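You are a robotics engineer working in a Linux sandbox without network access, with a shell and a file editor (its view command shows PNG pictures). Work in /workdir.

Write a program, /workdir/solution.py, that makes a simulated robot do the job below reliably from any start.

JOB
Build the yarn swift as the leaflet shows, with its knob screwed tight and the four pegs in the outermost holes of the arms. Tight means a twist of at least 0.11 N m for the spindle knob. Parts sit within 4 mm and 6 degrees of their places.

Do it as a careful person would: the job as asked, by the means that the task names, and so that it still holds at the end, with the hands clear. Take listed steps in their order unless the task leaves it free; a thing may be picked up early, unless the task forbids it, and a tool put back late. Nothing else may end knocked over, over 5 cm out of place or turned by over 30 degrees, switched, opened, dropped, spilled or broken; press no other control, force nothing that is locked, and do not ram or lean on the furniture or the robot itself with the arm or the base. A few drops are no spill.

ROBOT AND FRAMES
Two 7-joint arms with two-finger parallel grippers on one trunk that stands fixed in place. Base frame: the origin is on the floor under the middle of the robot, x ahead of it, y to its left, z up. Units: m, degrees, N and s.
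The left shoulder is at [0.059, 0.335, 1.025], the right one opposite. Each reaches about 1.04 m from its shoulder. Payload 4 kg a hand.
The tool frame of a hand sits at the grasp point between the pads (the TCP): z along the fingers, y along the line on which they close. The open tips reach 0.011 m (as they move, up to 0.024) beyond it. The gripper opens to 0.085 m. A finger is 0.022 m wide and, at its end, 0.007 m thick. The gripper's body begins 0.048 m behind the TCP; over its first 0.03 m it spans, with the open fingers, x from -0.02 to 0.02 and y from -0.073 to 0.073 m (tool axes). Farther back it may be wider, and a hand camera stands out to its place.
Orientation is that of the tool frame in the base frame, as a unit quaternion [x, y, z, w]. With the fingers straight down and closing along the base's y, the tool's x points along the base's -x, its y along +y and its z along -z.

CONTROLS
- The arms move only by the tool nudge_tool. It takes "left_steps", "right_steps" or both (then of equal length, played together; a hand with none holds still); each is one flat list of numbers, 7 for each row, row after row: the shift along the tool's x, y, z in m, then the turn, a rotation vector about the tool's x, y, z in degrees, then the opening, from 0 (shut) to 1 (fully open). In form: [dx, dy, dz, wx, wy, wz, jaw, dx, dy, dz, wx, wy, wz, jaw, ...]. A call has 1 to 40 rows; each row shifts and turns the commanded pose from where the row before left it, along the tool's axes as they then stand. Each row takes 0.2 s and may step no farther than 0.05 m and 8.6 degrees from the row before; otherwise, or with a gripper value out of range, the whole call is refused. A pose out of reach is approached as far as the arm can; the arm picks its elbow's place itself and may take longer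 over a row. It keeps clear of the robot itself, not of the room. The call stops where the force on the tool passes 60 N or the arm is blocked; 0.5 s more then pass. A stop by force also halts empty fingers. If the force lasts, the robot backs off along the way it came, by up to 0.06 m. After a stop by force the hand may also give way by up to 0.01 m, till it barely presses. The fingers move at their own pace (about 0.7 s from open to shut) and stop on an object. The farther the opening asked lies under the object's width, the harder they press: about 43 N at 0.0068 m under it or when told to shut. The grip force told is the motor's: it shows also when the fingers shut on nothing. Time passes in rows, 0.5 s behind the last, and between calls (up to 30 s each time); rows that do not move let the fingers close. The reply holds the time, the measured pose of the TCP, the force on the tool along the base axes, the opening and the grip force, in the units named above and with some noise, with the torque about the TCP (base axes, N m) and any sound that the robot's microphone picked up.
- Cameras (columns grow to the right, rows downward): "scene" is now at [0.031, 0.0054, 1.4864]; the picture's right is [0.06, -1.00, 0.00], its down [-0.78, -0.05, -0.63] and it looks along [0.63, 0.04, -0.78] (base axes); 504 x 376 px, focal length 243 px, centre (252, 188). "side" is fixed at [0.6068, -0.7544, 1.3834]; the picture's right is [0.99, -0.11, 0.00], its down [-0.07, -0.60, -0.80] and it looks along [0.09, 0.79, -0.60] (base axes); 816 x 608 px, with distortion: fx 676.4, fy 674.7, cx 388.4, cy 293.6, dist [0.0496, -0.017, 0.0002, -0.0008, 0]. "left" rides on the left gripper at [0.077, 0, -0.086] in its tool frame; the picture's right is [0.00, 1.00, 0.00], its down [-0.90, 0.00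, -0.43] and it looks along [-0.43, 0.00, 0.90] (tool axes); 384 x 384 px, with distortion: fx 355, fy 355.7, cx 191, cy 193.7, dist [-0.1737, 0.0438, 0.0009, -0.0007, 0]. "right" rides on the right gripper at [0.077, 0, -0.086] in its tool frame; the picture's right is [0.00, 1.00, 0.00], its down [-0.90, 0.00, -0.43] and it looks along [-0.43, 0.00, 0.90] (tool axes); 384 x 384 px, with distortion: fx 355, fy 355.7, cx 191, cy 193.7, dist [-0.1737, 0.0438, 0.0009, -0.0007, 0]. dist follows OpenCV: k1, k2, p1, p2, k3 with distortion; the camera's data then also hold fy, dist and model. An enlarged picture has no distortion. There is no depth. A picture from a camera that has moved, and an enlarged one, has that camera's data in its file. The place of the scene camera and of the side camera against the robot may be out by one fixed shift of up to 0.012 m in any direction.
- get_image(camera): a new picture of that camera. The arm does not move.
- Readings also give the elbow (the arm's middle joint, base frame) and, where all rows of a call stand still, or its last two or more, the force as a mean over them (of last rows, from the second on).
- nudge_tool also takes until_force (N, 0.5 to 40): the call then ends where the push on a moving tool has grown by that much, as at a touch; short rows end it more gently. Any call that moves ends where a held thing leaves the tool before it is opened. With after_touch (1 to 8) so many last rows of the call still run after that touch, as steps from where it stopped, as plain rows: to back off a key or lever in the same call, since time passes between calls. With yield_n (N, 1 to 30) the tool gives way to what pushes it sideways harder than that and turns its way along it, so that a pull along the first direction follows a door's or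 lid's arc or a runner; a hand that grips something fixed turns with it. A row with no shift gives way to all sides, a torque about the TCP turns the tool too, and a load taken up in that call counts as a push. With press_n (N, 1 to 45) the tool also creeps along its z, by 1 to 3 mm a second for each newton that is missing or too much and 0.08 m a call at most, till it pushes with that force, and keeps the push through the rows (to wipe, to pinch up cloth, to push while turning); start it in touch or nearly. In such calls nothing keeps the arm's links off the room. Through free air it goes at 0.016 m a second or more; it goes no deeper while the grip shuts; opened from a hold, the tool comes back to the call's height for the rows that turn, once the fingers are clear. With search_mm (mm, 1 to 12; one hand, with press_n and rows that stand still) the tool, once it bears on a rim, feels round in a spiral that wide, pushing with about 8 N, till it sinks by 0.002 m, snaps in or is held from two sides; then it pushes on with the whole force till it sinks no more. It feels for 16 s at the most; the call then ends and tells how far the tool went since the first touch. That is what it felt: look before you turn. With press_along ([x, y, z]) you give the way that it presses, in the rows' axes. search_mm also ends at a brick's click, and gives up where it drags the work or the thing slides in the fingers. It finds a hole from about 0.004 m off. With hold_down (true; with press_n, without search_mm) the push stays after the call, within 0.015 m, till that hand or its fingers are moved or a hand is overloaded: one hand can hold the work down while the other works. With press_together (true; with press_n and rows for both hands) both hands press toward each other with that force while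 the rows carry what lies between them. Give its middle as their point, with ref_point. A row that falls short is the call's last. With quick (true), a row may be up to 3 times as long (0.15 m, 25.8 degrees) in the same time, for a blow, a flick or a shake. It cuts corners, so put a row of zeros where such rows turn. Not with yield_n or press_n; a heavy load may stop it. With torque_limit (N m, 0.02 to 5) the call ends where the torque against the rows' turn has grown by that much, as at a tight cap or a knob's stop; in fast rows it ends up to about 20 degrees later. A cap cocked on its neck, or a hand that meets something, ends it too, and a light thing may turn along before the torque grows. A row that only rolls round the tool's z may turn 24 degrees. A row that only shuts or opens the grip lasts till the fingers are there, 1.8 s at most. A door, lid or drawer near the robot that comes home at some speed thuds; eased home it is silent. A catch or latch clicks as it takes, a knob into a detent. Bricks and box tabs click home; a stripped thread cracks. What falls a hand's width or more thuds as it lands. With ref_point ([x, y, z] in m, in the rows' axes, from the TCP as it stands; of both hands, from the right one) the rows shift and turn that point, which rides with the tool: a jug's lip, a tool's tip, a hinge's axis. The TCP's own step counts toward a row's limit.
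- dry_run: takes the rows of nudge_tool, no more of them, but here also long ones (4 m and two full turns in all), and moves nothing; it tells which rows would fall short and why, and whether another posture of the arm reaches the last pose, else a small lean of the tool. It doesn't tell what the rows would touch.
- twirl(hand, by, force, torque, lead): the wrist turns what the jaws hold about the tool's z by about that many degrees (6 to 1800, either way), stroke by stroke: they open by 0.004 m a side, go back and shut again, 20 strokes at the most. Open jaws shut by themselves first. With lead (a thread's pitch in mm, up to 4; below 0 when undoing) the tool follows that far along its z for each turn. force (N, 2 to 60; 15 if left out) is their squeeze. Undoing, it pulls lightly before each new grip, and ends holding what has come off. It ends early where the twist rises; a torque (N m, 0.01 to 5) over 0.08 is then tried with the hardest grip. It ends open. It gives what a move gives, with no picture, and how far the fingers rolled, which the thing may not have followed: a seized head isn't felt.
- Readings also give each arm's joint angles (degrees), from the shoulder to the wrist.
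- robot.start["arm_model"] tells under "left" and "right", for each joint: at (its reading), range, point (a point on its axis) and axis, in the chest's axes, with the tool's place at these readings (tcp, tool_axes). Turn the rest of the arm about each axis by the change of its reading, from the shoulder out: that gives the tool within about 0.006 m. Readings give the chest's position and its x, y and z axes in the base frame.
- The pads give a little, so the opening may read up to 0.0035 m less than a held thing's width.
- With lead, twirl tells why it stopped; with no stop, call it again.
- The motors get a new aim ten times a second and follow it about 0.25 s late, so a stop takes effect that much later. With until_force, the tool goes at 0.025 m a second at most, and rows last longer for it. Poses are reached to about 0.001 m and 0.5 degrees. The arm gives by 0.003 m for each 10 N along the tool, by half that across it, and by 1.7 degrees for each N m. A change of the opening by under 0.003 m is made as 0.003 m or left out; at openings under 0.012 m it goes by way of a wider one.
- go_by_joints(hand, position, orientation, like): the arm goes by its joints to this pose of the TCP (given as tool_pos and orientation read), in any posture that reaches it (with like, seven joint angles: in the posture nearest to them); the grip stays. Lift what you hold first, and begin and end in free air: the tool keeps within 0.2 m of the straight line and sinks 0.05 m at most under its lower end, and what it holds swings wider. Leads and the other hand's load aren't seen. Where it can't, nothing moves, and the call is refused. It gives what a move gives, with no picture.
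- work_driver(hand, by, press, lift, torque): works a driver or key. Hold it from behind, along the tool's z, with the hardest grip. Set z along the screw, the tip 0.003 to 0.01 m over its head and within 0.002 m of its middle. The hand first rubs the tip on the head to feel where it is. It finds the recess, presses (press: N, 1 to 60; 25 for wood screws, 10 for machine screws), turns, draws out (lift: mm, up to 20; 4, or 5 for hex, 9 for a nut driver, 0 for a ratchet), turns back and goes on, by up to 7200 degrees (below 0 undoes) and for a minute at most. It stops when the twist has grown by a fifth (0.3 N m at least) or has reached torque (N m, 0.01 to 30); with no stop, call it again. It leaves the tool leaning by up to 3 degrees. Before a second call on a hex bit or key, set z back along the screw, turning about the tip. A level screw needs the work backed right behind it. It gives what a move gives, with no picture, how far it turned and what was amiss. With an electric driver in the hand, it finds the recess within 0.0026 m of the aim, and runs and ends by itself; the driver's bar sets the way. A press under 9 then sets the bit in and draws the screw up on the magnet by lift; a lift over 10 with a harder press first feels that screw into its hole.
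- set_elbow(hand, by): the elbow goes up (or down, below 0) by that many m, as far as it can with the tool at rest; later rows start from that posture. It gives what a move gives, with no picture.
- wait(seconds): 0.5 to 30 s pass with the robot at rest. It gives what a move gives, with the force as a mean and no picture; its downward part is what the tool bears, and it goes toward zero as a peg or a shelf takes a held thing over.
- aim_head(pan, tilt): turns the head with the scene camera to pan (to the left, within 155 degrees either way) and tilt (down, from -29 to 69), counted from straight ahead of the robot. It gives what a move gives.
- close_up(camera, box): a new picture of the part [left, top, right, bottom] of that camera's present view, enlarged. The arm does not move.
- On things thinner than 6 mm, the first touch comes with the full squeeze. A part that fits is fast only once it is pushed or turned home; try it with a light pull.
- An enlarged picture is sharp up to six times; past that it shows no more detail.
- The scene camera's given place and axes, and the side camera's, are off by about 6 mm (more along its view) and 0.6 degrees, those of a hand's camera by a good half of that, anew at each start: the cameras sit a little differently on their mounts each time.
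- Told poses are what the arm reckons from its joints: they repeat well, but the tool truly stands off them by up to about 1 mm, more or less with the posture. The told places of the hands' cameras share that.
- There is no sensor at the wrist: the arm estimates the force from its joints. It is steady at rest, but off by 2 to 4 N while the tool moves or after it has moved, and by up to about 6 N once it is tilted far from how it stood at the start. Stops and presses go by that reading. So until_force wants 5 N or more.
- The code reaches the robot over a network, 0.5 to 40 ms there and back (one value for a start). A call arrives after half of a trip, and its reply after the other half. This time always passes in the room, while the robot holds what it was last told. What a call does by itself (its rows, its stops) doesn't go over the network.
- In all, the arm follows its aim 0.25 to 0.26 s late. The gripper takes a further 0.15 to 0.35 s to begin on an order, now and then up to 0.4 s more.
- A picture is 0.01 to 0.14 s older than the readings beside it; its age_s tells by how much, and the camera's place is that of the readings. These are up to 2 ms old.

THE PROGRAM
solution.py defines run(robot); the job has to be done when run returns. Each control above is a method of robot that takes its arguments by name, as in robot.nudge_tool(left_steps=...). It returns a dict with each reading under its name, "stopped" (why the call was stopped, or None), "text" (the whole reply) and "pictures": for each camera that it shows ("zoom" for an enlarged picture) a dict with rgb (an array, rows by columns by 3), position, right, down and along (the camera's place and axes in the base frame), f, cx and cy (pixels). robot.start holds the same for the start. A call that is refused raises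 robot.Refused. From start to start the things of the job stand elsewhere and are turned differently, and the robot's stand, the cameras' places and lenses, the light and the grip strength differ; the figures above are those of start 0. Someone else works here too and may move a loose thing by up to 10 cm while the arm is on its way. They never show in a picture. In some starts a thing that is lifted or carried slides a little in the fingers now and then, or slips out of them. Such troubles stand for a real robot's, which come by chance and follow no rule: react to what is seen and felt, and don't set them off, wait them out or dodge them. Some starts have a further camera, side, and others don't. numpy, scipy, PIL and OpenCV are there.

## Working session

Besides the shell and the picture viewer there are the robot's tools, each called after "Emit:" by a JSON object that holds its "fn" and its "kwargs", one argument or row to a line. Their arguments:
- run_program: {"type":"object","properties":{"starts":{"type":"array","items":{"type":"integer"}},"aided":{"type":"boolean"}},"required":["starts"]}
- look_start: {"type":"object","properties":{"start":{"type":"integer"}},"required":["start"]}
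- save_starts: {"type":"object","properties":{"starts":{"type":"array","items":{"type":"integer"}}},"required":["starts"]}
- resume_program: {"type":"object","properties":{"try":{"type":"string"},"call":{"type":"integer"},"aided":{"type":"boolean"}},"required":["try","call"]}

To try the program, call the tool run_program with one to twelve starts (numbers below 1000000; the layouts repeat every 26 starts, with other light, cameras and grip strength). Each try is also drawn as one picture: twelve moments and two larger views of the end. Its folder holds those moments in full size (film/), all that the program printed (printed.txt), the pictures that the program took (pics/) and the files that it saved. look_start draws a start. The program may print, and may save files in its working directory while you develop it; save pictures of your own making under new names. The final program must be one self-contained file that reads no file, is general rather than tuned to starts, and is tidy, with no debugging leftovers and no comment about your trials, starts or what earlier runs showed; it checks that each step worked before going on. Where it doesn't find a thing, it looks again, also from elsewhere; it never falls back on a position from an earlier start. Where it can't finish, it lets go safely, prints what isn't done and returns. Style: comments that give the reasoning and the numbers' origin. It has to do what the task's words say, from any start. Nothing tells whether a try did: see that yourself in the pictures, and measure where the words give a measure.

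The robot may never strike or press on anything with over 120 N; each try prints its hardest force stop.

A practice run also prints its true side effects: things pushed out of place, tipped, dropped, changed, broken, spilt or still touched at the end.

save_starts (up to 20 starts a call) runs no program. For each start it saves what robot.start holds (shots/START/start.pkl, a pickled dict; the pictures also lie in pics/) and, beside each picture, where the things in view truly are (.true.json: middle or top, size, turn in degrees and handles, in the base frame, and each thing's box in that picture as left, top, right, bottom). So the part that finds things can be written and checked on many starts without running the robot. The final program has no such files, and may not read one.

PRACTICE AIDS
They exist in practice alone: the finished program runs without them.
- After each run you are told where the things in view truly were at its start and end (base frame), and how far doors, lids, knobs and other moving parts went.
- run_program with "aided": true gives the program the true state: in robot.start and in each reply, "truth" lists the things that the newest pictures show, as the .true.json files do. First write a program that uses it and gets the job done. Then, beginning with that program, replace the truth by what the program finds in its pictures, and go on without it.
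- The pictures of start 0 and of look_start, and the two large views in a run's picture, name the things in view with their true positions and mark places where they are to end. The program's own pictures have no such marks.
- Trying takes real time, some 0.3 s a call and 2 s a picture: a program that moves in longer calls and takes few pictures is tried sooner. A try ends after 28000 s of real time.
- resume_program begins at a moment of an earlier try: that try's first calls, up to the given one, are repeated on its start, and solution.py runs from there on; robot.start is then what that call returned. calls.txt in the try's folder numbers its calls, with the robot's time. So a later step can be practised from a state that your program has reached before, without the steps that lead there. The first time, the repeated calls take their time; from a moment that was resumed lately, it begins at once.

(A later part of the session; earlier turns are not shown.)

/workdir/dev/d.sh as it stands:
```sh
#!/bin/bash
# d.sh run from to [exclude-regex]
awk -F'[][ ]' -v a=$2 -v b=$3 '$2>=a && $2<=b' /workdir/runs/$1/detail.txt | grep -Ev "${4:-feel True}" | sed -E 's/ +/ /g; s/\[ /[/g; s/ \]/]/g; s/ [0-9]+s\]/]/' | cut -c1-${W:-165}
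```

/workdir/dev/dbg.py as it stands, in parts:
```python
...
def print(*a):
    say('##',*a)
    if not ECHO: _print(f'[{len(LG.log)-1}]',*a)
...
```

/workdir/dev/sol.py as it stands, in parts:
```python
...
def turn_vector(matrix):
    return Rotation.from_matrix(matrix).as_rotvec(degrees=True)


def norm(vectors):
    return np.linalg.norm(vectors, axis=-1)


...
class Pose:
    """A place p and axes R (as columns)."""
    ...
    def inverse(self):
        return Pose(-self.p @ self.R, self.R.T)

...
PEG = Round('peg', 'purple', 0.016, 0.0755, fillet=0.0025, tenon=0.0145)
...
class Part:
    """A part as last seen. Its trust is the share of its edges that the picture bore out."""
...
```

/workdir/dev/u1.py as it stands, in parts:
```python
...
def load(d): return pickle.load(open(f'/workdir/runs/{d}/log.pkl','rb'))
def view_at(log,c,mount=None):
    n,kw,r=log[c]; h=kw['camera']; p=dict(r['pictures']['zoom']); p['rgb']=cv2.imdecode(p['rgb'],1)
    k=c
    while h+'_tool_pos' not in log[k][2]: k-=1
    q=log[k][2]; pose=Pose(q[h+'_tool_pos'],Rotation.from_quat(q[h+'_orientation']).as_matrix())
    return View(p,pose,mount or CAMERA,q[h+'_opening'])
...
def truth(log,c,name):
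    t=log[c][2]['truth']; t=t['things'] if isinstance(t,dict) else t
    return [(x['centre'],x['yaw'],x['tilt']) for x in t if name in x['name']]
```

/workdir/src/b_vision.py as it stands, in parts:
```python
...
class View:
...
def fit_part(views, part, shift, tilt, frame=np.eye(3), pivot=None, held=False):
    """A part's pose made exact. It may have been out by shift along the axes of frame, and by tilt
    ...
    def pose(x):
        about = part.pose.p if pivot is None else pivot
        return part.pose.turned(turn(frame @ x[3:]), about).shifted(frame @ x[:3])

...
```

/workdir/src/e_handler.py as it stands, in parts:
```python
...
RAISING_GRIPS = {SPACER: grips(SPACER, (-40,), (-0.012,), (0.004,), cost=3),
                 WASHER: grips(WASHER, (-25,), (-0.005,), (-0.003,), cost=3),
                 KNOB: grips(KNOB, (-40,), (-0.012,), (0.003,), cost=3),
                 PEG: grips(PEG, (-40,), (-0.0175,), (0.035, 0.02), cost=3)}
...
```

View /workdir/pics/m.png

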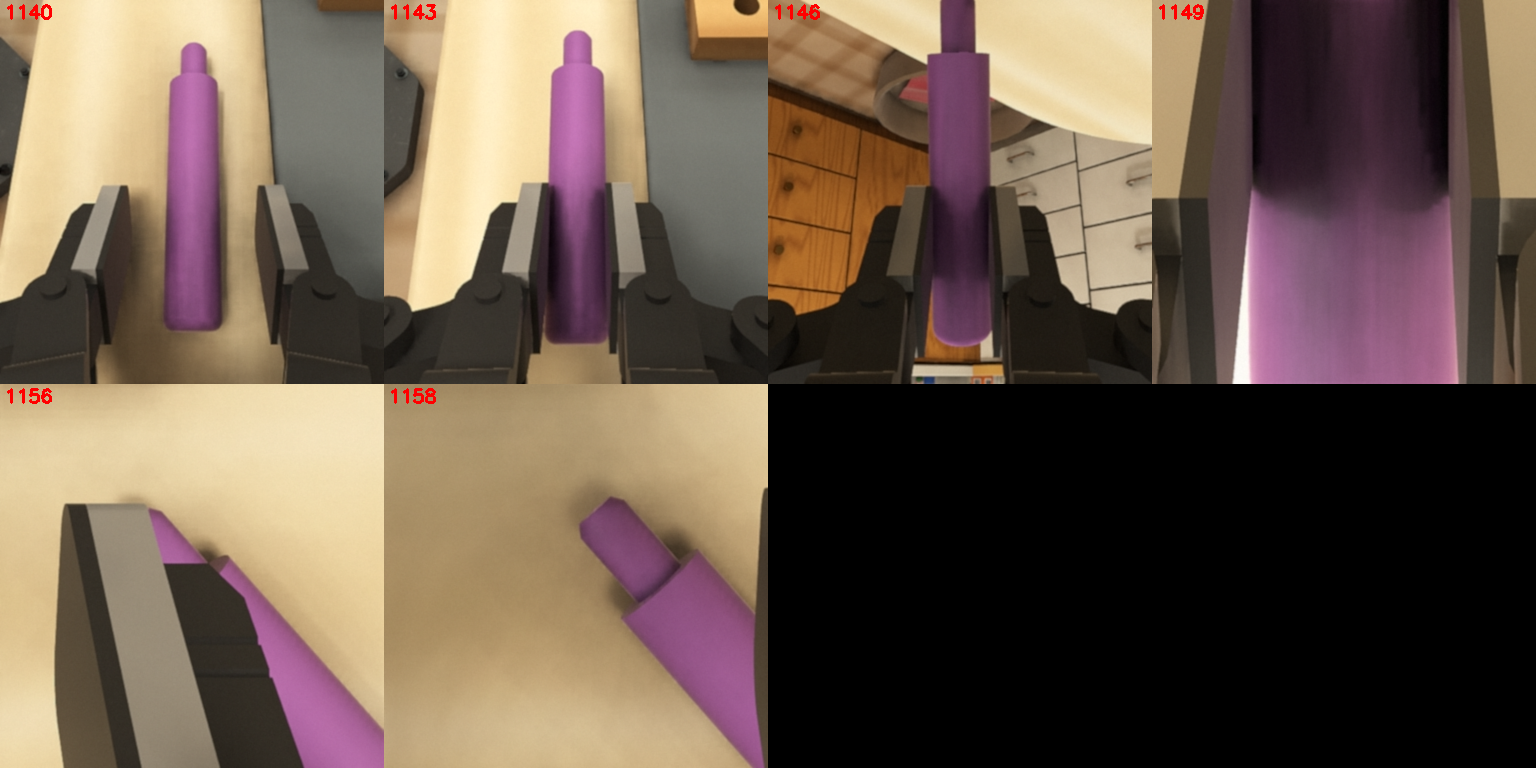

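```bash
cd /workdir && grep -E "##|>>>>|SOUND|stop:" runs/044_start48/detail.txt | cut -c1-150 | tail -42 | head -30; python3 dev/show.py 044_start48 -l 1128:1150 | cut -c1-150; python3 - <<'E'
import pickle
log=pickle.load(open('runs/044_start48/log.pkl','rb'))
for c in (1131,1132,1133,1134,1135,1136,1137,1138,1139,1140,1150,1160):
    r=log[c][2]
    if 'right_tool_pos' in r: print(c,r['right_joint angles'],r['right_orientation'],r['text'][:150].replace('\n',' '))
print(log[0][2]['arm_model']['right']['range'])
E
```

```text
[133 185s] >>>> step 3 spacer resume at 131
[168 229s]    stop: stopped in row 5 (right hand): the force on the tool changed by as muc
[170 237s]    stop: stopped in row 2 (right hand): it sank and bears again, or is held fro
[180 246s] >>>> step 4 washer resume at 178
[224 301s] >>>> step 5 arm resume at 222
[276 371s] >>>> step 6 arm resume at 274
[314 422s]    stop: stopped in row 6 (left hand): the force on the tool changed by as much
[316 426s]    stop: stopped in row 2 (left hand): it sank and bears again, or is held from
[318 431s]    stop: stopped in row 2 (left hand): it sank and bears again, or is held from
[333 452s] >>>> step 7 washer resume at 331
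[376 504s] >>>> step 8 knob resume at 374
[410 547s]    stop: stopped in row 7 (right hand): the force on the tool changed by as muc
[422 557s] >>>> step 9 tightening resume at 420
[441 764s]    stop: the twist at the wrist rose to the torque asked for
[450 773s] >>>> step 10 last look resume at 448
[453 776s] >>>> step 11 peg resume at 452
[510 833s] >>>> step 12 peg resume at 508
[584 922s] >>>> step 13 peg resume at 582
[687 1060s] ## THROWN [0.75 0.05 0.96]
[687 1060s] >>>> step 14 peg resume at 687
[764 1160s] >>>> step 15 last look resume at 762
[779 1182s] ## last look: it is no longer where it was
[884 1334s] >>>> step 16 peg resume at 882
[995 1482s] >>>> step 17 peg resume at 993
[1096 1636s] ##   fetch peg [691.4  92.  757.8] tilt 74.3 q 0.85 | err [ 5.4  2.  -9.4] tilt 106 yaw 23
[1135 1675s]    stop: stopped in row 5 (right hand): the held thing left the tool; the comma
[1135 1675s] ## peg: it slipped out of the fingers
[1151 1690s] ## peg: the right hand fell short of its aim
[1164 1700s] ## peg: the right hand fell short of its aim
[1177 1709s] ## peg: the right hand fell short of its aim
1128 nudge_tool right 1658.7 [0.6908, 0.104, 0.8289] 0.0229 [0.6, -1.4, 0.0] {'right_steps': 7}  []
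1129 nudge_tool right 1662.4 [0.6911, 0.1044, 0.7754] 0.0229 [-0.8, -0.3, 0.0] {'right_steps': 16, 'until_force': 6}  []
1130 close_up right 0.0 None None None {'box': [63, 129, 318, 384]}  []
1131 nudge_tool right 1663.6 [0.6911, 0.1045, 0.7754] 0.0155 [-0.9, -0.4, 0.0] {'right_steps': 1}  []
1132 nudge_tool right 1665.1 [0.6911, 0.1037, 0.8153] 0.0155 [1.0, -1.5, 0.8] {'right_steps': 5}  []
1133 close_up right 0.0 None None None {'box': [74, 150, 308, 384]}  []
1134 nudge_tool right 1673.8 [0.6949, -0.4416, 0.8902] 0.0155 [0.3, 2.4, -0.8] {'right_steps': 40}  []
1135 nudge_tool right 1675.2 [0.6945, -0.4413, 0.8053] 0.0 [-1.8, -0.7, 0.7] {'right_steps': 7} stopped in row 5 (right hand): the held  []
1136 nudge_tool right 1676.9 [0.6946, -0.4406, 0.9408] 0.0 [-0.9, 0.8, 2.8] {'right_steps': 6}  []
1137 go_by_joints right 1677.7 [0.6946, -0.4407, 0.9403] 0.0 [-0.9, 0.8, 2.8] {'position': [0.694, -0.441, 0.94]}  []
1138 nudge_tool right 1679.6 [0.6946, -0.4407, 0.9404] 0.0 [-0.9, 0.9, 2.8] {'right_steps': 7}  []
1139 nudge_tool right 1680.8 [0.693, -0.4405, 1.0095] 0.0 [0.7, 1.0, -0.4] {'right_steps': 21}  []
1140 nudge_tool right 1682.0 [0.6915, -0.4399, 1.0159] 0.0 [-0.5, -0.6, -1.0] {'right_steps': 3}  []
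1141 nudge_tool right 1682.7 [0.6914, -0.4398, 1.0159] 0.0 [-0.6, -0.6, -1.0] {'right_steps': 3}  []
1142 nudge_tool right 1683.4 [0.6914, -0.4398, 1.0159] 0.0 [-0.6, -0.6, -1.0] {'right_steps': 3}  []
1143 nudge_tool right 1684.2 [0.6914, -0.4399, 1.0159] 0.0 [-0.6, -0.7, -1.1] {'right_steps': 3}  []
1144 nudge_tool right 1684.9 [0.6914, -0.4399, 1.0159] 0.0 [-0.5, -0.7, -1.1] {'right_steps': 3}  []
1145 nudge_tool right 1685.6 [0.6914, -0.4398, 1.0159] 0.0 [-0.6, -0.7, -1.0] {'right_steps': 3}  []
1146 nudge_tool right 1686.3 [0.6914, -0.4399, 1.0159] 0.0 [-0.6, -0.7, -1.0] {'right_steps': 3}  []
1147 nudge_tool right 1687.1 [0.6914, -0.4399, 1.0159] 0.0 [-0.6, -0.7, -1.0] {'right_steps': 3}  []
1148 nudge_tool right 1687.8 [0.6914, -0.4398, 1.0159] 0.0 [-0.6, -0.7, -1.0] {'right_steps': 3}  []
1149 nudge_tool right 1688.5 [0.6914, -0.4399, 1.0159] 0.0 [-0.6, -0.7, -1.0] {'right_steps': 3}  []
1150 nudge_tool right 1689.2 [0.6914, -0.4398, 1.0159] 0.0 [-0.5, -0.7, -1.0] {'right_steps': 3}  []
1131 [50.2, 73.9, 14.4, 36.0, 19.6, 62.3, -18.6] [0.911, 0.302, 0.199, 0.197] clock: 1663.6 left_tool_pos: [0.5797, 0.3999, 1.0302] left_orientation: [0.976, 0.001, 0.216, 0.0] left_force: [-2.0, 0.8, 0.0] left_mean force: [-2.0
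1132 [50.0, 70.9, 14.1, 35.3, 19.4, 65.4, -16.7] [0.911, 0.302, 0.199, 0.197] clock: 1665.1 left_tool_pos: [0.5797, 0.3999, 1.0302] left_orientation: [0.976, 0.001, 0.216, 0.0] left_force: [-2.0, 0.8, 0.0] left_mean force: [-2.0
1134 [-31.9, 70.1, -35.3, 30.6, -0.5, 93.8, 105.3] [0.675, 0.674, 0.211, -0.213] clock: 1673.8 left_tool_pos: [0.5797, 0.3999, 1.0302] left_orientation: [0.976, 0.001, 0.216, 0.0] left_force: [-2.1, 1.3, 0.0] left_moment: [-0.25, -
1135 [-32.8, 75.1, -34.3, 35.6, 0.4, 85.3, 108.9] [0.675, 0.675, 0.211, -0.214] clock: 1675.2 left_tool_pos: [0.5798, 0.3998, 1.0302] left_orientation: [0.976, 0.0, 0.216, 0.0] left_force: [-2.1, 1.2, 0.0] left_moment: [-0.26, -0.
1136 [-30.4, 68.2, -35.0, 24.5, -1.6, 100.6, 103.1] [0.674, 0.675, 0.21, -0.213] clock: 1676.9 left_tool_pos: [0.5797, 0.3998, 1.0302] left_orientation: [0.976, 0.0, 0.216, 0.0] left_force: [-2.2, 1.1, 0.0] left_mean force: [-2.1, 
1137 [-30.4, 68.3, -35.0, 24.5, -1.6, 100.6, 103.1] [0.675, 0.675, 0.21, -0.212] clock: 1677.7 left_tool_pos: [0.5797, 0.3998, 1.0302] left_orientation: [0.976, 0.0, 0.216, 0.0] left_force: [-2.1, 1.2, 0.1] left_moment: [-0.26, -0.
1138 [-30.4, 68.3, -35.0, 24.5, -1.6, 100.6, 103.1] [0.675, 0.675, 0.21, -0.212] clock: 1679.6 left_tool_pos: [0.5798, 0.3998, 1.0302] left_orientation: [0.976, 0.0, 0.216, 0.0] left_force: [-2.2, 1.2, 0.0] left_mean force: [-2.08,
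1139 [-24.6, 71.2, -34.4, 1.2, -2.1, 118.2, 99.2] [0.675, 0.674, 0.211, -0.212] clock: 1680.8 left_tool_pos: [0.5797, 0.4, 1.0303] left_orientation: [0.976, 0.001, 0.216, 0.0] left_force: [-2.1, 1.5, 0.1] left_moment: [-0.26, -0.1
1140 [-24.7, 70.7, -34.0, 1.2, -2.7, 118.5, 98.9] [0.676, 0.674, 0.212, -0.211] clock: 1682.0 left_tool_pos: [0.5797, 0.3999, 1.0302] left_orientation: [0.976, 0.001, 0.216, 0.0] left_force: [-2.1, 1.5, 0.0] left_moment: [-0.26, -
1150 [-24.7, 70.7, -34.5, 1.2, -2.2, 118.4, 98.9] [0.676, 0.674, 0.212, -0.211] clock: 1689.2 left_tool_pos: [0.5797, 0.3999, 1.0302] left_orientation: [0.976, 0.0, 0.216, 0.0] left_force: [-2.0, 1.5, 0.3] left_moment: [-0.27, -0.
1160 [-24.7, 70.7, -34.5, 1.2, -2.2, 118.4, 98.9] [0.676, 0.674, 0.212, -0.211] clock: 1696.7 left_tool_pos: [0.5797, 0.3999, 1.0302] left_orientation: [0.976, 0.0, 0.216, 0.0] left_force: [-2.1, 1.6, 0.4] left_moment: [-0.27, -0.
[[-175.0, 175.0], [-126.0, 126.0], [-175.0, 175.0], [2.0, 145.0], [-175.0, 175.0], [-117.0, 117.0], [-175.0, 175.0]]
```

```bash
cd /workdir && dev/d.sh 044_start41 1270 1320 "zzz" | cut -c1-200; python3 dev/show.py 044_start41 -l 1292:1308 | cut -c1-170; python3 - <<'E'
import pickle
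log=pickle.load(open('runs/044_start41/log.pkl','rb'))
for c in range(1298,1307):
    r=log[c][2]
    if 'right_tool_pos' in r: print(c,r['left_tool_pos'],r['right_tool_pos'],r['right_orientation'],r.get('stopped'))
E
```

```text
[1270] dry: right hand would fall short: row 5, 6 (row 5: joint 7 at its end (1 is at the shoulder); short by 0.107 m and 
[1271] dry: right hand would fall short: row 5, 6 (row 5: joint 7 at its end (1 is at the shoulder); short by 0.102 m and 
[1272] plan peg [785. 3.5 749.3] tilt 90.0 q 0.97 | err [4. -4.5 -5.9] tilt 90 ('left', -38, 20, np.float64(0.036), '->', -90, 19)
[1273] plan peg [785. 3.5 749.3] tilt 90.0 q 0.97 | err [4. -4.5 -5.9] tilt 90 ('left', -38, 20, np.float64(0.036), '->', -90, 20)
[1274] plan peg [785. 3.5 749.3] tilt 90.0 q 0.97 | err [4. -4.5 -5.9] tilt 90 ('left', -38, 20, np.float64(0.036), '->', -90, 20)
[1275] plan peg [785. 3.5 749.3] tilt 90.0 q 0.97 | err [4. -4.5 -5.9] tilt 90 ('left', -38, 20, np.float64(0.036), '->', 90, 20)
[1276] plan peg [785. 3.5 749.3] tilt 90.0 q 0.97 | err [4. -4.5 -5.9] tilt 90 ('left', -38, 20, np.float64(0.036), '->', -90, 19)
[1277] plan peg [785. 3.5 749.3] tilt 90.0 q 0.97 | err [4. -4.5 -5.9] tilt 90 ('left', -38, 20, np.float64(0.036), '->', -90, 19)
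[1286] plan peg [785.5 4. 747.2] tilt 90.0 q 0.87 | err [4.5 -4. -8.1] tilt 90 ('left', -38, 20, np.float64(0.036), '->', -90, 19)
[1289] feel True [-0.2 -0.1 -0.3] F [1.8, 0.8, 1.2]
[1293] hold peg [785.2 4.6 787.8] tilt 87.8 q 0.89 | err [5.2 -3.4 -7.5] tilt 90 in hand [-3.66 -0.07 19.25]
[1295] hold peg [544.8 -340.2 779.5] tilt 86.7 q 0.73 | err [-0.2 -6.2 -6.8] tilt 90 in hand [-3.46 -0.08 18.62]
[1297] feel True [0. -0.5 2.6] F [3.5, -0.1, 3.0]
[1298] release at [0.546, -0.334, 0.749] 92
[1300] put down peg [545. -340.6 749.5] tilt 90.0 q 1.00 | err [-1. -6.6 -6.8] tilt 92
[1304] stop: stopped in row 2 (left hand): the arm was blocked (hand on the other a
[1304] ## peg: stopped in row 2 (left hand): the arm was blocked (hand on the other arm); the commanded pose is now the measured one
[1308] stop: stopped in row 2 (left hand): the arm was blocked (hand on the other a
[1308] ## peg: stopped in row 2 (left hand): the arm was blocked (hand on the other arm); the commanded pose is now the measured one
1292 nudge_tool left 1964.9 [0.7826, 0.0064, 0.8071] 0.0157 [2.4, 0.9, 0.9] {'left_steps': 4}  []
1293 close_up left 0.0 None None None {'box': [51, 114, 321, 384]}  []
1294 nudge_tool left 1972.9 [0.5398, -0.3371, 0.7975] 0.0157 [1.8, 1.0, 1.5] {'left_steps': 36}  []
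1295 close_up left 0.0 None None None {'box': [50, 114, 320, 384]}  []
1296 nudge_tool left 1974.2 [0.54, -0.338, 0.781] 0.0157 [3.5, 2.0, 1.0] {'left_steps': 3}  []
1297 nudge_tool left 1976.4 [0.54, -0.3385, 0.7676] 0.0157 [3.5, -0.1, 3.0] {'left_steps': 8, 'until_force': 6}  []
1298 close_up left 0.0 None None None {'box': [147, 250, 224, 327]}  []
1299 nudge_tool left 1977.5 [0.541, -0.3378, 0.7673] 0.0319 [2.7, 2.3, 2.8] {'left_steps': 1}  []
1300 nudge_tool left 1979.1 [0.5399, -0.3376, 0.815] 0.0316 [0.6, 1.7, 0.5] {'left_steps': 5}  []
1301 nudge_tool left 1980.8 [0.5394, -0.3413, 0.9571] 0.0316 [-2.8, 5.2, -2.1] {'left_steps': 9}  []
1302 nudge_tool left 1981.5 [0.5389, -0.3384, 0.9626] 0.0316 [0.6, 2.9, -5.5] {'left_steps': 5}  []
1303 nudge_tool left 1982.3 [0.5368, -0.3331, 0.9624] 0.0316 [2.1, 0.9, -4.4] {'left_steps': 4}  []
1304 nudge_tool left 1983.6 [0.5331, -0.3269, 0.9625] 0.0316 [2.6, 1.8, 0.3] {'left_steps': 4} stopped in row 2 (left hand): the arm wa []
1305 nudge_tool left 1984.4 [0.5323, -0.3224, 0.967] 0.0316 [4.4, -1.8, -3.3] {'left_steps': 4}  []
1306 nudge_tool left 1985.2 [0.5308, -0.3206, 0.9671] 0.0316 [5.1, -2.2, -3.9] {'left_steps': 4}  []
1307 nudge_tool left 1985.9 [0.5292, -0.3177, 0.9683] 0.0316 [5.8, -1.6, -4.8] {'left_steps': 4}  []
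1308 nudge_tool left 1987.4 [0.5272, -0.3155, 0.9676] 0.0316 [3.1, 0.4, 1.2] {'left_steps': 4} stopped in row 2 (left hand): the arm wa []
1299 [0.541, -0.3378, 0.7673] [0.5799, -0.4001, 1.0302] [0.976, 0.0, 0.217, 0.001] None
1300 [0.5399, -0.3376, 0.815] [0.5799, -0.4002, 1.0301] [0.976, 0.0, 0.217, 0.001] None
1301 [0.5394, -0.3413, 0.9571] [0.5821, -0.403, 1.0329] [0.977, -0.004, 0.211, -0.004] None
1302 [0.5389, -0.3384, 0.9626] [0.5809, -0.4015, 1.034] [0.978, -0.002, 0.211, -0.006] None
1303 [0.5368, -0.3331, 0.9624] [0.5802, -0.3996, 1.0331] [0.977, -0.002, 0.211, -0.002] None
1304 [0.5331, -0.3269, 0.9625] [0.5788, -0.3992, 1.0325] [0.978, -0.002, 0.21, 0.001] stopped in row 2 (left hand): the arm was blocked (hand on the other arm); the commanded pose is now the measured one
1305 [0.5323, -0.3224, 0.967] [0.5785, -0.3975, 1.0361] [0.978, -0.002, 0.21, 0.001] None
1306 [0.5308, -0.3206, 0.9671] [0.5784, -0.3976, 1.0361] [0.978, -0.002, 0.21, 0.001] None
```

```bash
cd /workdir && grep -nE "##|>>>>|SOUND|knob|kno[0-9]" runs/044_start40/detail.txt | sed -n '/step 8/,/step 10/p' | cut -c1-190 | head -50; grep -E "##|>>>>" runs/044_start40/detail.txt | sed -n '/step 10/,$p' | cut -c1-150
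```

```text
113:[369 500s] >>>> step 8 knob resume at 367
114:[376 511s]   stock kno542,-163 peg672,-156 peg729,-156 peg614,-155 peg785,-155
115:[377 511s]   plan knob [ 541.7 -163.   748.4] tilt 0.0 q 1.00 | err [-2.3 -1.  -2.6] tilt 0 ('right', -75, -40, np.float64(0.05), '->', 0, 48)
116:[378 511s]   plan knob [ 545.  -245.   754.8] tilt 90.0 q 1.00 | err [  1.  -83.    3.8] tilt 0 ('right', 0, -30, np.float64(0.05), '->', -30, 60)
117:[379 511s]   plan knob [ 541.7 -163.   748.4] tilt 0.0 q 1.00 | err [-2.3 -1.  -2.6] tilt 0 ('right', -75, -40, np.float64(0.05), '->', 0, 48)
118:[388 528s]   plan knob [ 543.7 -162.7  751.5] tilt 0.0 q 0.97 | err [-0.3 -0.7  0.5] tilt 0 ('right', -90, -40, np.float64(0.05), '->', 0, 48)
120:[395 540s]   hold knob [ 544.  -162.6  791.1] tilt 0.2 q 1.00 | err [-0.  -0.6  0.1] tilt 0 in hand [ 1.25 -0.03 20.84]
121:[397 545s]   hold knob [ 544.7 -245.1  784. ] tilt 90.0 q 1.00 | err [-0.3 -0.1 -0. ] tilt 90 in hand [ 1.23 -0.02 20.92]
123:[401 551s]   put down knob [ 545.2 -244.9  755.7] tilt 90.0 q 1.00 | err [  0.2   0.1 -28.3] tilt 90
124:[402 551s]   plan knob [ 545.2 -244.9  755.7] tilt 90.0 q 1.00 | err [  0.2   0.1 -28.3] tilt 90 ('right', 0, -30, np.float64(0.05), '->', -30, 60)
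125:[407 559s]   plan knob [ 545.8 -247.8  755.9] tilt 90.0 q 1.00 | err [-0.2 -0.8  0.9] tilt 90 ('right', 0, -30, np.float64(0.05), '->', -30, 60)
127:[415 572s]   hold knob [ 546.1 -247.9  816.2] tilt 89.1 q 0.91 | err [0.1 0.1 1.2] tilt 89 in hand [ 0.55 -0.02 14.91]
128:[417 577s]   hold knob [ 545.5 -244.7  781.8] tilt 0.8 q 0.94 | err [-0.5 -0.7  0.8] tilt 179 in hand [ 0.45 -0.02 15.17]
131:[421 582s]   put down knob [ 544.6 -245.   754.4] tilt 0.0 q 1.00 | err [ -1.4  -1.  -26.6] tilt 179
132:[421 582s] ## LAID knob [ 0.55 -0.25  0.75] 180 0
133:[421 582s] ## knob: laid
134:[427 592s]   stock kno542,-247 peg672,-154 peg614,-155 peg785,-155 peg729,-155
136:[440 609s]   inspect knob [633.2  40.  831.2] tilt 9.3 q 0.00 | err [ 88.2 286.   80.2] tilt 180
137:[440 609s] == confirm knob False
138:[447 620s]   stock kno543,-247 peg672,-154 peg613,-154 peg785,-155 peg728,-155
139:[447 620s] ##   fetch knob [ 542.7 -246.6  753.9] tilt 0.0 q 0.79 | err [-2.3 -0.6  2.9] tilt 180 yaw -158
140:[447 620s]   plan knob [ 542.7 -246.6  753.9] tilt 0.0 q 0.79 | err [-2.3 -0.6  2.9] tilt 180 None
141:[448 620s]   plan knob [ 542.7 -246.6  753.9] tilt 0.0 q 0.79 | err [-2.3 -0.6  2.9] tilt 180 ('right', 0, -30, np.float64(0.05), '->', 90, 60)
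142:[452 637s]   plan knob [ 545.  -290.   754.8] tilt 90.0 q 1.00 | err [  0.  -44.    3.8] tilt 180 ('left', -90, 50, np.float64(0.05), '->', 75, -40)
143:[453 637s]   plan knob [ 542.7 -246.6  753.9] tilt 0.0 q 0.79 | err [-2.3 -0.6  2.9] tilt 180 ('right', 0, -30, np.float64(0.05), '->', 90, 60)
144:[462 649s]   plan knob [ 544.1 -246.7  751.5] tilt 0.0 q 0.98 | err [-0.9 -0.7  0.5] tilt 180 ('right', 0, -30, np.float64(0.05), '->', 90, 60)
146:[469 659s]   hold knob [ 544.9 -246.7  792.2] tilt 0.3 q 0.95 | err [0.9 0.3 1.2] tilt 180 in hand [ 0.03 -0.07 18.37]
147:[471 664s]   hold knob [ 545.  -290.5  784.1] tilt 89.6 q 0.97 | err [ 0.  -0.5  0.1] tilt 90 in hand [-0.29 -0.08 18.74]
149:[475 670s]   put down knob [ 545.3 -289.5  755.3] tilt 90.0 q 1.00 | err [  0.3   0.5 -28.7] tilt 90
150:[477 677s]   plan knob [ 545.3 -289.5  755.3] tilt 90.0 q 1.00 | err [  0.3   0.5 -28.7] tilt 90 ('left', 90, -45, np.float64(0.05), '->', -15, 45)
151:[478 677s]   plan knob [ 545. -295.  751.] tilt 0.0 q 1.00 | err [  0.  -5. -33.] tilt 90 ('right', 0, 22, np.float64(0.05), '->', 0, 22)
152:[479 677s]   plan knob [ 545.3 -289.5  755.3] tilt 90.0 q 1.00 | err [  0.3   0.5 -28.7] tilt 90 ('left', 90, -45, np.float64(0.05), '->', -15, 45)
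153:[488 690s]   plan knob [ 543.1 -289.   755.5] tilt 90.0 q 0.97 | err [ 0.1 -0.   0.5] tilt 90 ('left', 90, -45, np.float64(0.05), '->', -15, 45)
155:[496 704s]   hold knob [ 543.3 -289.   814.7] tilt 89.7 q 1.00 | err [ 0.3 -0.   0.7] tilt 90 in hand [ 0.26 -0.01 15.37]
156:[498 710s]   hold knob [ 546.2 -294.4  781.3] tilt 0.4 q 0.94 | err [-0.8 -0.4  0.3] tilt 0 in hand [ 0.26 -0.01 15.39]
158:[502 716s]   put down knob [ 544.9 -295.4  753.6] tilt 0.0 q 1.00 | err [ -2.1  -1.4 -27.4] tilt 0
159:[504 724s]   plan knob [ 544.9 -295.4  753.6] tilt 0.0 q 1.00 | err [ -2.1  -1.4 -27.4] tilt 0 ('right', 0, 22, np.float64(0.05), '->', 0, 22)
160:[513 733s]   plan knob [ 544.5 -295.7  751. ] tilt 0.0 q 0.89 | err [-0.5  0.3 -0. ] tilt 0 ('right', 0, 22, np.float64(0.05), '->', 0, 22)
162:[520 742s]   hold knob [ 544.4 -295.5  791. ] tilt 0.1 q 0.88 | err [-0.6 -0.5  0. ] tilt 0 in hand [-3.41 -0.07 23.63]
163:[527 754s]   hold knob [597.5  18.2 866.6] tilt 0.1 q 0.98 | err [-0.5 -0.8  0.6] tilt 0 in hand [-3.38 -0.06 23.62]
164:[530 756s]   hold knob [597.6  62.3 866.8] tilt 0.1 q 0.97 | err [-0.4 -0.7  0.8] tilt 0 in hand [-3.41 -0.06 23.66]
167:[534 761s]   hold knob [633.6  40.1 843.9] tilt 0.1 q 1.00 | err [-0.4 -0.9 -0.1] tilt 0 in hand [-3.43 -0.05 23.67]
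169:[536 762s]   hold knob [633.5  39.9 844. ] tilt 0.2 q 1.00 | err [-0.5 -1.1 -0. ] tilt 0 in hand [-3.42 -0.06 23.66]
170:[548 781s]   inspect knob [633.   40.3 843.5] tilt 0.2 q 0.95 | err [-1.   0.3 -0.5] tilt 0
171:[548 781s] == confirm knob True
172:[548 781s] >>>> step 9 tightening resume at 546
173:[553 785s]   inspect knob [633.   40.3 843.2] tilt 0.3 q 1.00 | err [-1.   0.3 -0.8] tilt 0
174:[554 785s]   plan knob [633.   40.3 843.2] tilt 0.0 q 1.00 | err [-1.   0.3 -0.8] tilt 0 ('left', 0, 0, np.float64(0.05), '->', 0, 0)
175:[559 790s]   plan knob [633.3  40.2 843.8] tilt 0.0 q 0.95 | err [-0.7  0.2 -0.2] tilt 0 ('left', 0, 0, np.float64(0.05), '->', 0, 0)
181:[576 986s]   inspect knob [631.6  41.2 835.9] tilt 0.5 q 0.99 | err [-1.4  0.2 -0.1] tilt 0
[576 986s] >>>> step 10 last look resume at 574
[579 990s] >>>> step 11 peg resume at 578
[639 1054s] >>>> step 12 peg resume at 637
[693 1138s] ## DROPPED at [ 0.69 -0.13  0.87]
[694 1139s] ## peg: it slipped out of the fingers
[774 1233s] >>>> step 13 peg resume at 772
[854 1342s] >>>> step 14 peg resume at 852
[970 1513s] ## peg: it is nowhere to be seen
[1022 1584s] ##   fetch peg [725.1 -26.  748.5] tilt 90.0 q 0.94 | err [-4.9  6.  -6.7] tilt 90 yaw 119
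[1041 1615s] ## peg: the fingers had no room to grip it
[1099 1701s] ##   fetch peg [725.  -27.1 748.5] tilt 90.0 q 0.96 | err [-5.   4.9 -6.8] tilt 90 yaw 119
[1139 1776s] ## peg: the fingers had no room to grip it
[1267 1958s] ## peg: it is nowhere to be seen
[1319 2029s] ##   fetch peg [724.8 -26.8 753.5] tilt 81.3 q 0.89 | err [-5.2  5.2 -1.7] tilt 90 yaw 120
[1430 2157s] >>>> step 15 last look resume at 1428
[1492 2243s] ## The swift is built.
```

```bash
cd /workdir && grep -E "##|>>>>|SOUND|stop:" runs/044_start45/detail.txt | sed -n '/step 10/,$p' | cut -c1-170
```

```text
[485 844s] >>>> step 10 last look resume at 483
[488 849s] >>>> step 11 peg resume at 487
[546 906s] >>>> step 12 peg resume at 544
[642 1028s] ## THROWN [0.74 0.11 0.97]
[642 1028s] >>>> step 13 peg resume at 642
[647 1032s] ## peg: it is no longer where it was
[740 1147s] >>>> step 14 peg resume at 738
[799 1254s] ##   fetch peg [725.3 160.7 748.9] tilt 90.0 q 0.94 | err [-6.7  5.7 -6.4] tilt 90 yaw 134
[914 1415s] >>>> step 15 last look resume at 912
[970 1500s] >>>> step 16 peg resume at 968
[1045 1622s]    stop: stopped in row 4 (right hand): the held thing left the tool; the comma
[1045 1622s] ## peg: it slipped out of the fingers
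[1096 1686s] ##   fetch peg [838.1 -16.9 747.9] tilt 90.0 q 0.89 | err [ 7.1  0.1 -7.3] tilt 90 yaw -9
[1116 1709s]    stop: stopped in row 5 (right hand): the held thing left the tool; the comma
[1116 1709s] ## peg: it slipped out of the fingers
[1172 1781s] ##   fetch peg [859.9 -21.1 748.1] tilt 90.0 q 0.88 | err [ 6.9  0.9 -7.2] tilt 90 yaw -9
[1434 1940s] >>>> step 17 last look resume at 1432
[1472 1998s] ## The swift is built.
```

```bash
cd /workdir && dev/d.sh 044_start45 1020 1046 "zzz" | cut -c1-170;  dev/d.sh 044_start45 1096 1117 "zzz" | cut -c1-170; python3 dev/show.py 044_start45 -l 1040:1046 1110:1117 | cut -c1-170; dev/d.sh 044_start48 1120 1136 "zzz"
```

```text
[1020] swift spindle foot [633.7 -8.8 752.] tilt 0.0 q 1.00 yaw 80.3 | err [-0.3 1.2 -0.] tilt 0 yaw -100.0 arm [633.7 -8.8 809.] tilt 0.0 q 1.00 yaw 125.6 | err [0.
[1026] stock peg786,-204
[1027] plan peg [785.5 -203.9 799.5] tilt 0.0 q 1.00 | err [-0.5 1.1 0.2] tilt 0 ('right', 0, 22, np.float64(0.036), '->', 30, 22)
[1036] plan peg [786.1 -204. 800.4] tilt 0.0 q 0.85 | err [0.1 1. 1.2] tilt 0 ('right', 0, 22, np.float64(0.036), '->', 30, 22)
[1039] feel True [0. -0.2 -0.1] F [-0.2, -3.0, 0.5]
[1043] hold peg [786. -204. 839.4] tilt 0.2 q 0.97 | err [0. 1. 0.2] tilt 0 in hand [-6.81 -0.02 31.98]
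[1045] stop: stopped in row 4 (right hand): the held thing left the tool; the comma
[1045] ## peg: it slipped out of the fingers
[1096] stock peg838,-17/90
[1096] ## fetch peg [838.1 -16.9 747.9] tilt 90.0 q 0.89 | err [7.1 0.1 -7.3] tilt 90 yaw -9
[1096] plan peg [838.1 -16.9 747.9] tilt 90.0 q 0.89 | err [7.1 0.1 -7.3] tilt 90 None
[1097] plan peg [838.1 -16.9 747.9] tilt 90.0 q 0.89 | err [7.1 0.1 -7.3] tilt 90 ('right', -9, 35, np.float64(0.036), '->', -90, 35)
[1098] plan peg [545. -285. 747.9] tilt 90.0 q 1.00 | err [38. -186. -106.3] tilt 0 ('right', 90, 50, np.float64(0.036), '->', -90, -40)
[1099] plan peg [838.1 -16.9 747.9] tilt 90.0 q 0.89 | err [7.1 0.1 -7.3] tilt 90 ('right', -9, 35, np.float64(0.036), '->', -90, 35)
[1108] plan peg [837.3 -16.7 747.9] tilt 90.0 q 0.91 | err [6.3 0.3 -7.4] tilt 90 ('right', -9, 35, np.float64(0.036), '->', -90, 35)
[1111] feel True [0. -0.4 -0.2] F [-0.8, -3.3, 1.5]
[1115] hold peg [837.1 -16.8 788.3] tilt 89.4 q 1.00 | err [7.1 0.2 -7.] tilt 90 in hand [-31.4 0.22 3.01]
[1116] stop: stopped in row 5 (right hand): the held thing left the tool; the comma
[1116] ## peg: it slipped out of the fingers
1040 close_up right 0.0 None None None {'box': [121, 183, 261, 323]}  []
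1041 nudge_tool right 1617.8 [0.78, -0.2042, 0.832] 0.016 [-0.2, -2.9, 0.6] {'right_steps': 1}  []
1042 nudge_tool right 1619.3 [0.7803, -0.204, 0.8716] 0.016 [-0.9, -2.6, -0.2] {'right_steps': 5}  []
1043 close_up right 0.0 None None None {'box': [132, 193, 252, 313]}  []
1044 nudge_tool right 1620.8 [0.7532, -0.1745, 0.8718] 0.016 [0.3, -3.1, -1.4] {'right_steps': 4}  []
1045 nudge_tool right 1621.9 [0.7526, -0.175, 0.9261] 0.0 [-0.9, -1.4, -0.7] {'right_steps': 11} stopped in row 4 (right hand): the held  []
1046 nudge_tool right 1623.1 [0.7533, -0.175, 0.9399] 0.0 [-0.7, -3.5, -0.7] {'right_steps': 3}  []
1110 nudge_tool right 1701.5 [0.8615, -0.0199, 0.8006] 0.0365 [-1.9, -4.1, -0.3] {'right_steps': 7}  []
1111 nudge_tool right 1704.2 [0.861, -0.0204, 0.7678] 0.0365 [-0.8, -3.3, 1.5] {'right_steps': 11, 'until_force': 6}  []
1112 close_up right 0.0 None None None {'box': [87, 173, 298, 384]}  []
1113 nudge_tool right 1705.6 [0.8611, -0.0203, 0.7681] 0.016 [-0.9, -3.2, 1.8] {'right_steps': 1}  []
1114 nudge_tool right 1706.9 [0.8609, -0.0203, 0.8087] 0.016 [-1.3, -2.1, -1.6] {'right_steps': 4}  []
1115 close_up right 0.0 None None None {'box': [98, 195, 287, 384]}  []
1116 nudge_tool right 1708.7 [0.8597, -0.0218, 0.8668] 0.0 [-1.7, -1.6, 0.2] {'right_steps': 33} stopped in row 5 (right hand): the held  []
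1117 nudge_tool right 1710.2 [0.8591, -0.0222, 0.9405] 0.0 [-1.7, -1.3, -0.8] {'right_steps': 5}  []
[1126] plan peg [691.6 93.5 757.7] tilt 73.8 q 0.91 | err [5.6 3.5 -9.5] tilt 106 ('right', 32, 14, np.float64(0.023), '->', 90, 35)
[1129] feel True [0.1 0.4 0.4] F [-0.8, -0.3, 0.0]
[1133] hold peg [691.9 93.9 799.3] tilt 72.4 q 0.95 | err [6.9 3.9 -6.9] tilt 105 in hand [-9.41 -0.03 16.19]
[1135] stop: stopped in row 5 (right hand): the held thing left the tool; the comma
[1135] ## peg: it slipped out of the fingers
```

View /workdir/pics/m.png

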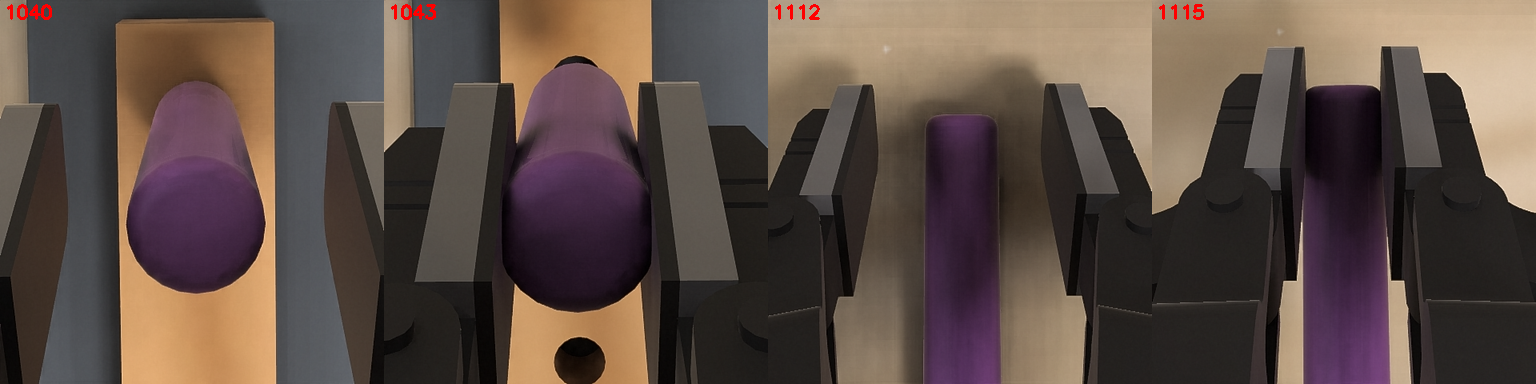

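```bash
cd /workdir/dev && cat > y6.py <<'E'
from u6 import *
log=load('044_start39'); st=pickle.load(open('/workdir/runs/044_start39/states.pkl','rb')); m=Pose(*st[8][2]['hands'][1][:2])
for c0,c,p0,tilt in((1143,1146,[1.59,-.09,28.9],89.3),(1231,1234,[1.06,-.24,28.21],88.1)):
    v0=view_at(log,c0,m); g=[g for _,g in RAISING_GRIPS[PEG]][0].inverse(); held=Part(PEG,Pose(np.array(p0)/1000,g.R))
    v=view_at(log,c,m); print(truth(log,c,'peg'))
    for slack in (1,3):
        h=held
        for it in range(5):
            v.held=h
            n=fit_part([v],h,np.array([2,.3,2])*slack/1000,[.3,4*slack,.3],pivot=0*Z,held=True)
            print(slack,it,'%.1f q %.2f'%(Part(PEG,v.tool*n.pose).tilt,n.trust),n.pose.p*1000,'moved %.1f'%norm(turn_vector(h.pose.R.T@n.pose.R))); h=n
E
python3 y6.py
```

```text
[([0.552, -0.403, 0.817], -34.0, 31), ([0.478, -0.015, 0.848], 90.0, 0), ([0.649, 0.126, 0.846], 86.0, 0), ([0.752, -0.155, 0.785], -90.0, 1), ([0.7, -0.345, 0.751], -90.0, 0)]
1 0 0.7 q 0.39 [ 1.62 -0.01 24.26] moved 0.4
1 1 9.1 q 0.56 [ 7.12 -0.53 19.06] moved 8.6
1 2 21.0 q 0.78 [ 6.25 -0.39 18.58] moved 11.9
1 3 22.1 q 0.75 [ 6.16 -0.16 18.73] moved 1.1
1 4 22.1 q 0.78 [ 6.17 -0.1  18.7 ] moved 0.1
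3 0 21.8 q 0.78 [ 6.15 -0.39 18.74] moved 21.6
3 1 22.1 q 0.76 [ 6.16 -0.16 18.7 ] moved 0.4
3 2 22.2 q 0.80 [ 6.17 -0.12 18.71] moved 0.1
3 3 22.2 q 0.80 [ 6.16 -0.12 18.72] moved 0.0
3 4 22.1 q 0.79 [ 6.17 -0.08 18.7 ] moved 0.1
[([0.554, -0.465, 0.817], -58.0, 24), ([0.478, -0.015, 0.848], 90.0, 0), ([0.649, 0.126, 0.846], 86.0, 0), ([0.752, -0.155, 0.785], -90.0, 1), ([0.7, -0.345, 0.751], -90.0, 0)]
1 0 15.9 q 0.83 [ 3.91 -0.42 22.16] moved 16.0
1 1 17.9 q 0.82 [ 3.77 -0.3  22.14] moved 2.0
1 2 18.0 q 0.82 [ 3.77 -0.25 22.13] moved 0.2
1 3 18.1 q 0.85 [ 3.76 -0.23 22.13] moved 0.1
1 4 18.2 q 0.82 [ 3.74 -0.27 22.17] moved 0.1
3 0 17.9 q 0.81 [ 3.77 -0.34 22.15] moved 18.0
3 1 18.1 q 0.82 [ 3.76 -0.25 22.13] moved 0.2
3 2 18.4 q 0.88 [ 3.76  0.06 22.09] moved 0.5
3 3 18.3 q 0.88 [ 3.76  0.08 22.1 ] moved 0.1
3 4 18.3 q 0.87 [ 3.76  0.06 22.11] moved 0.0
```

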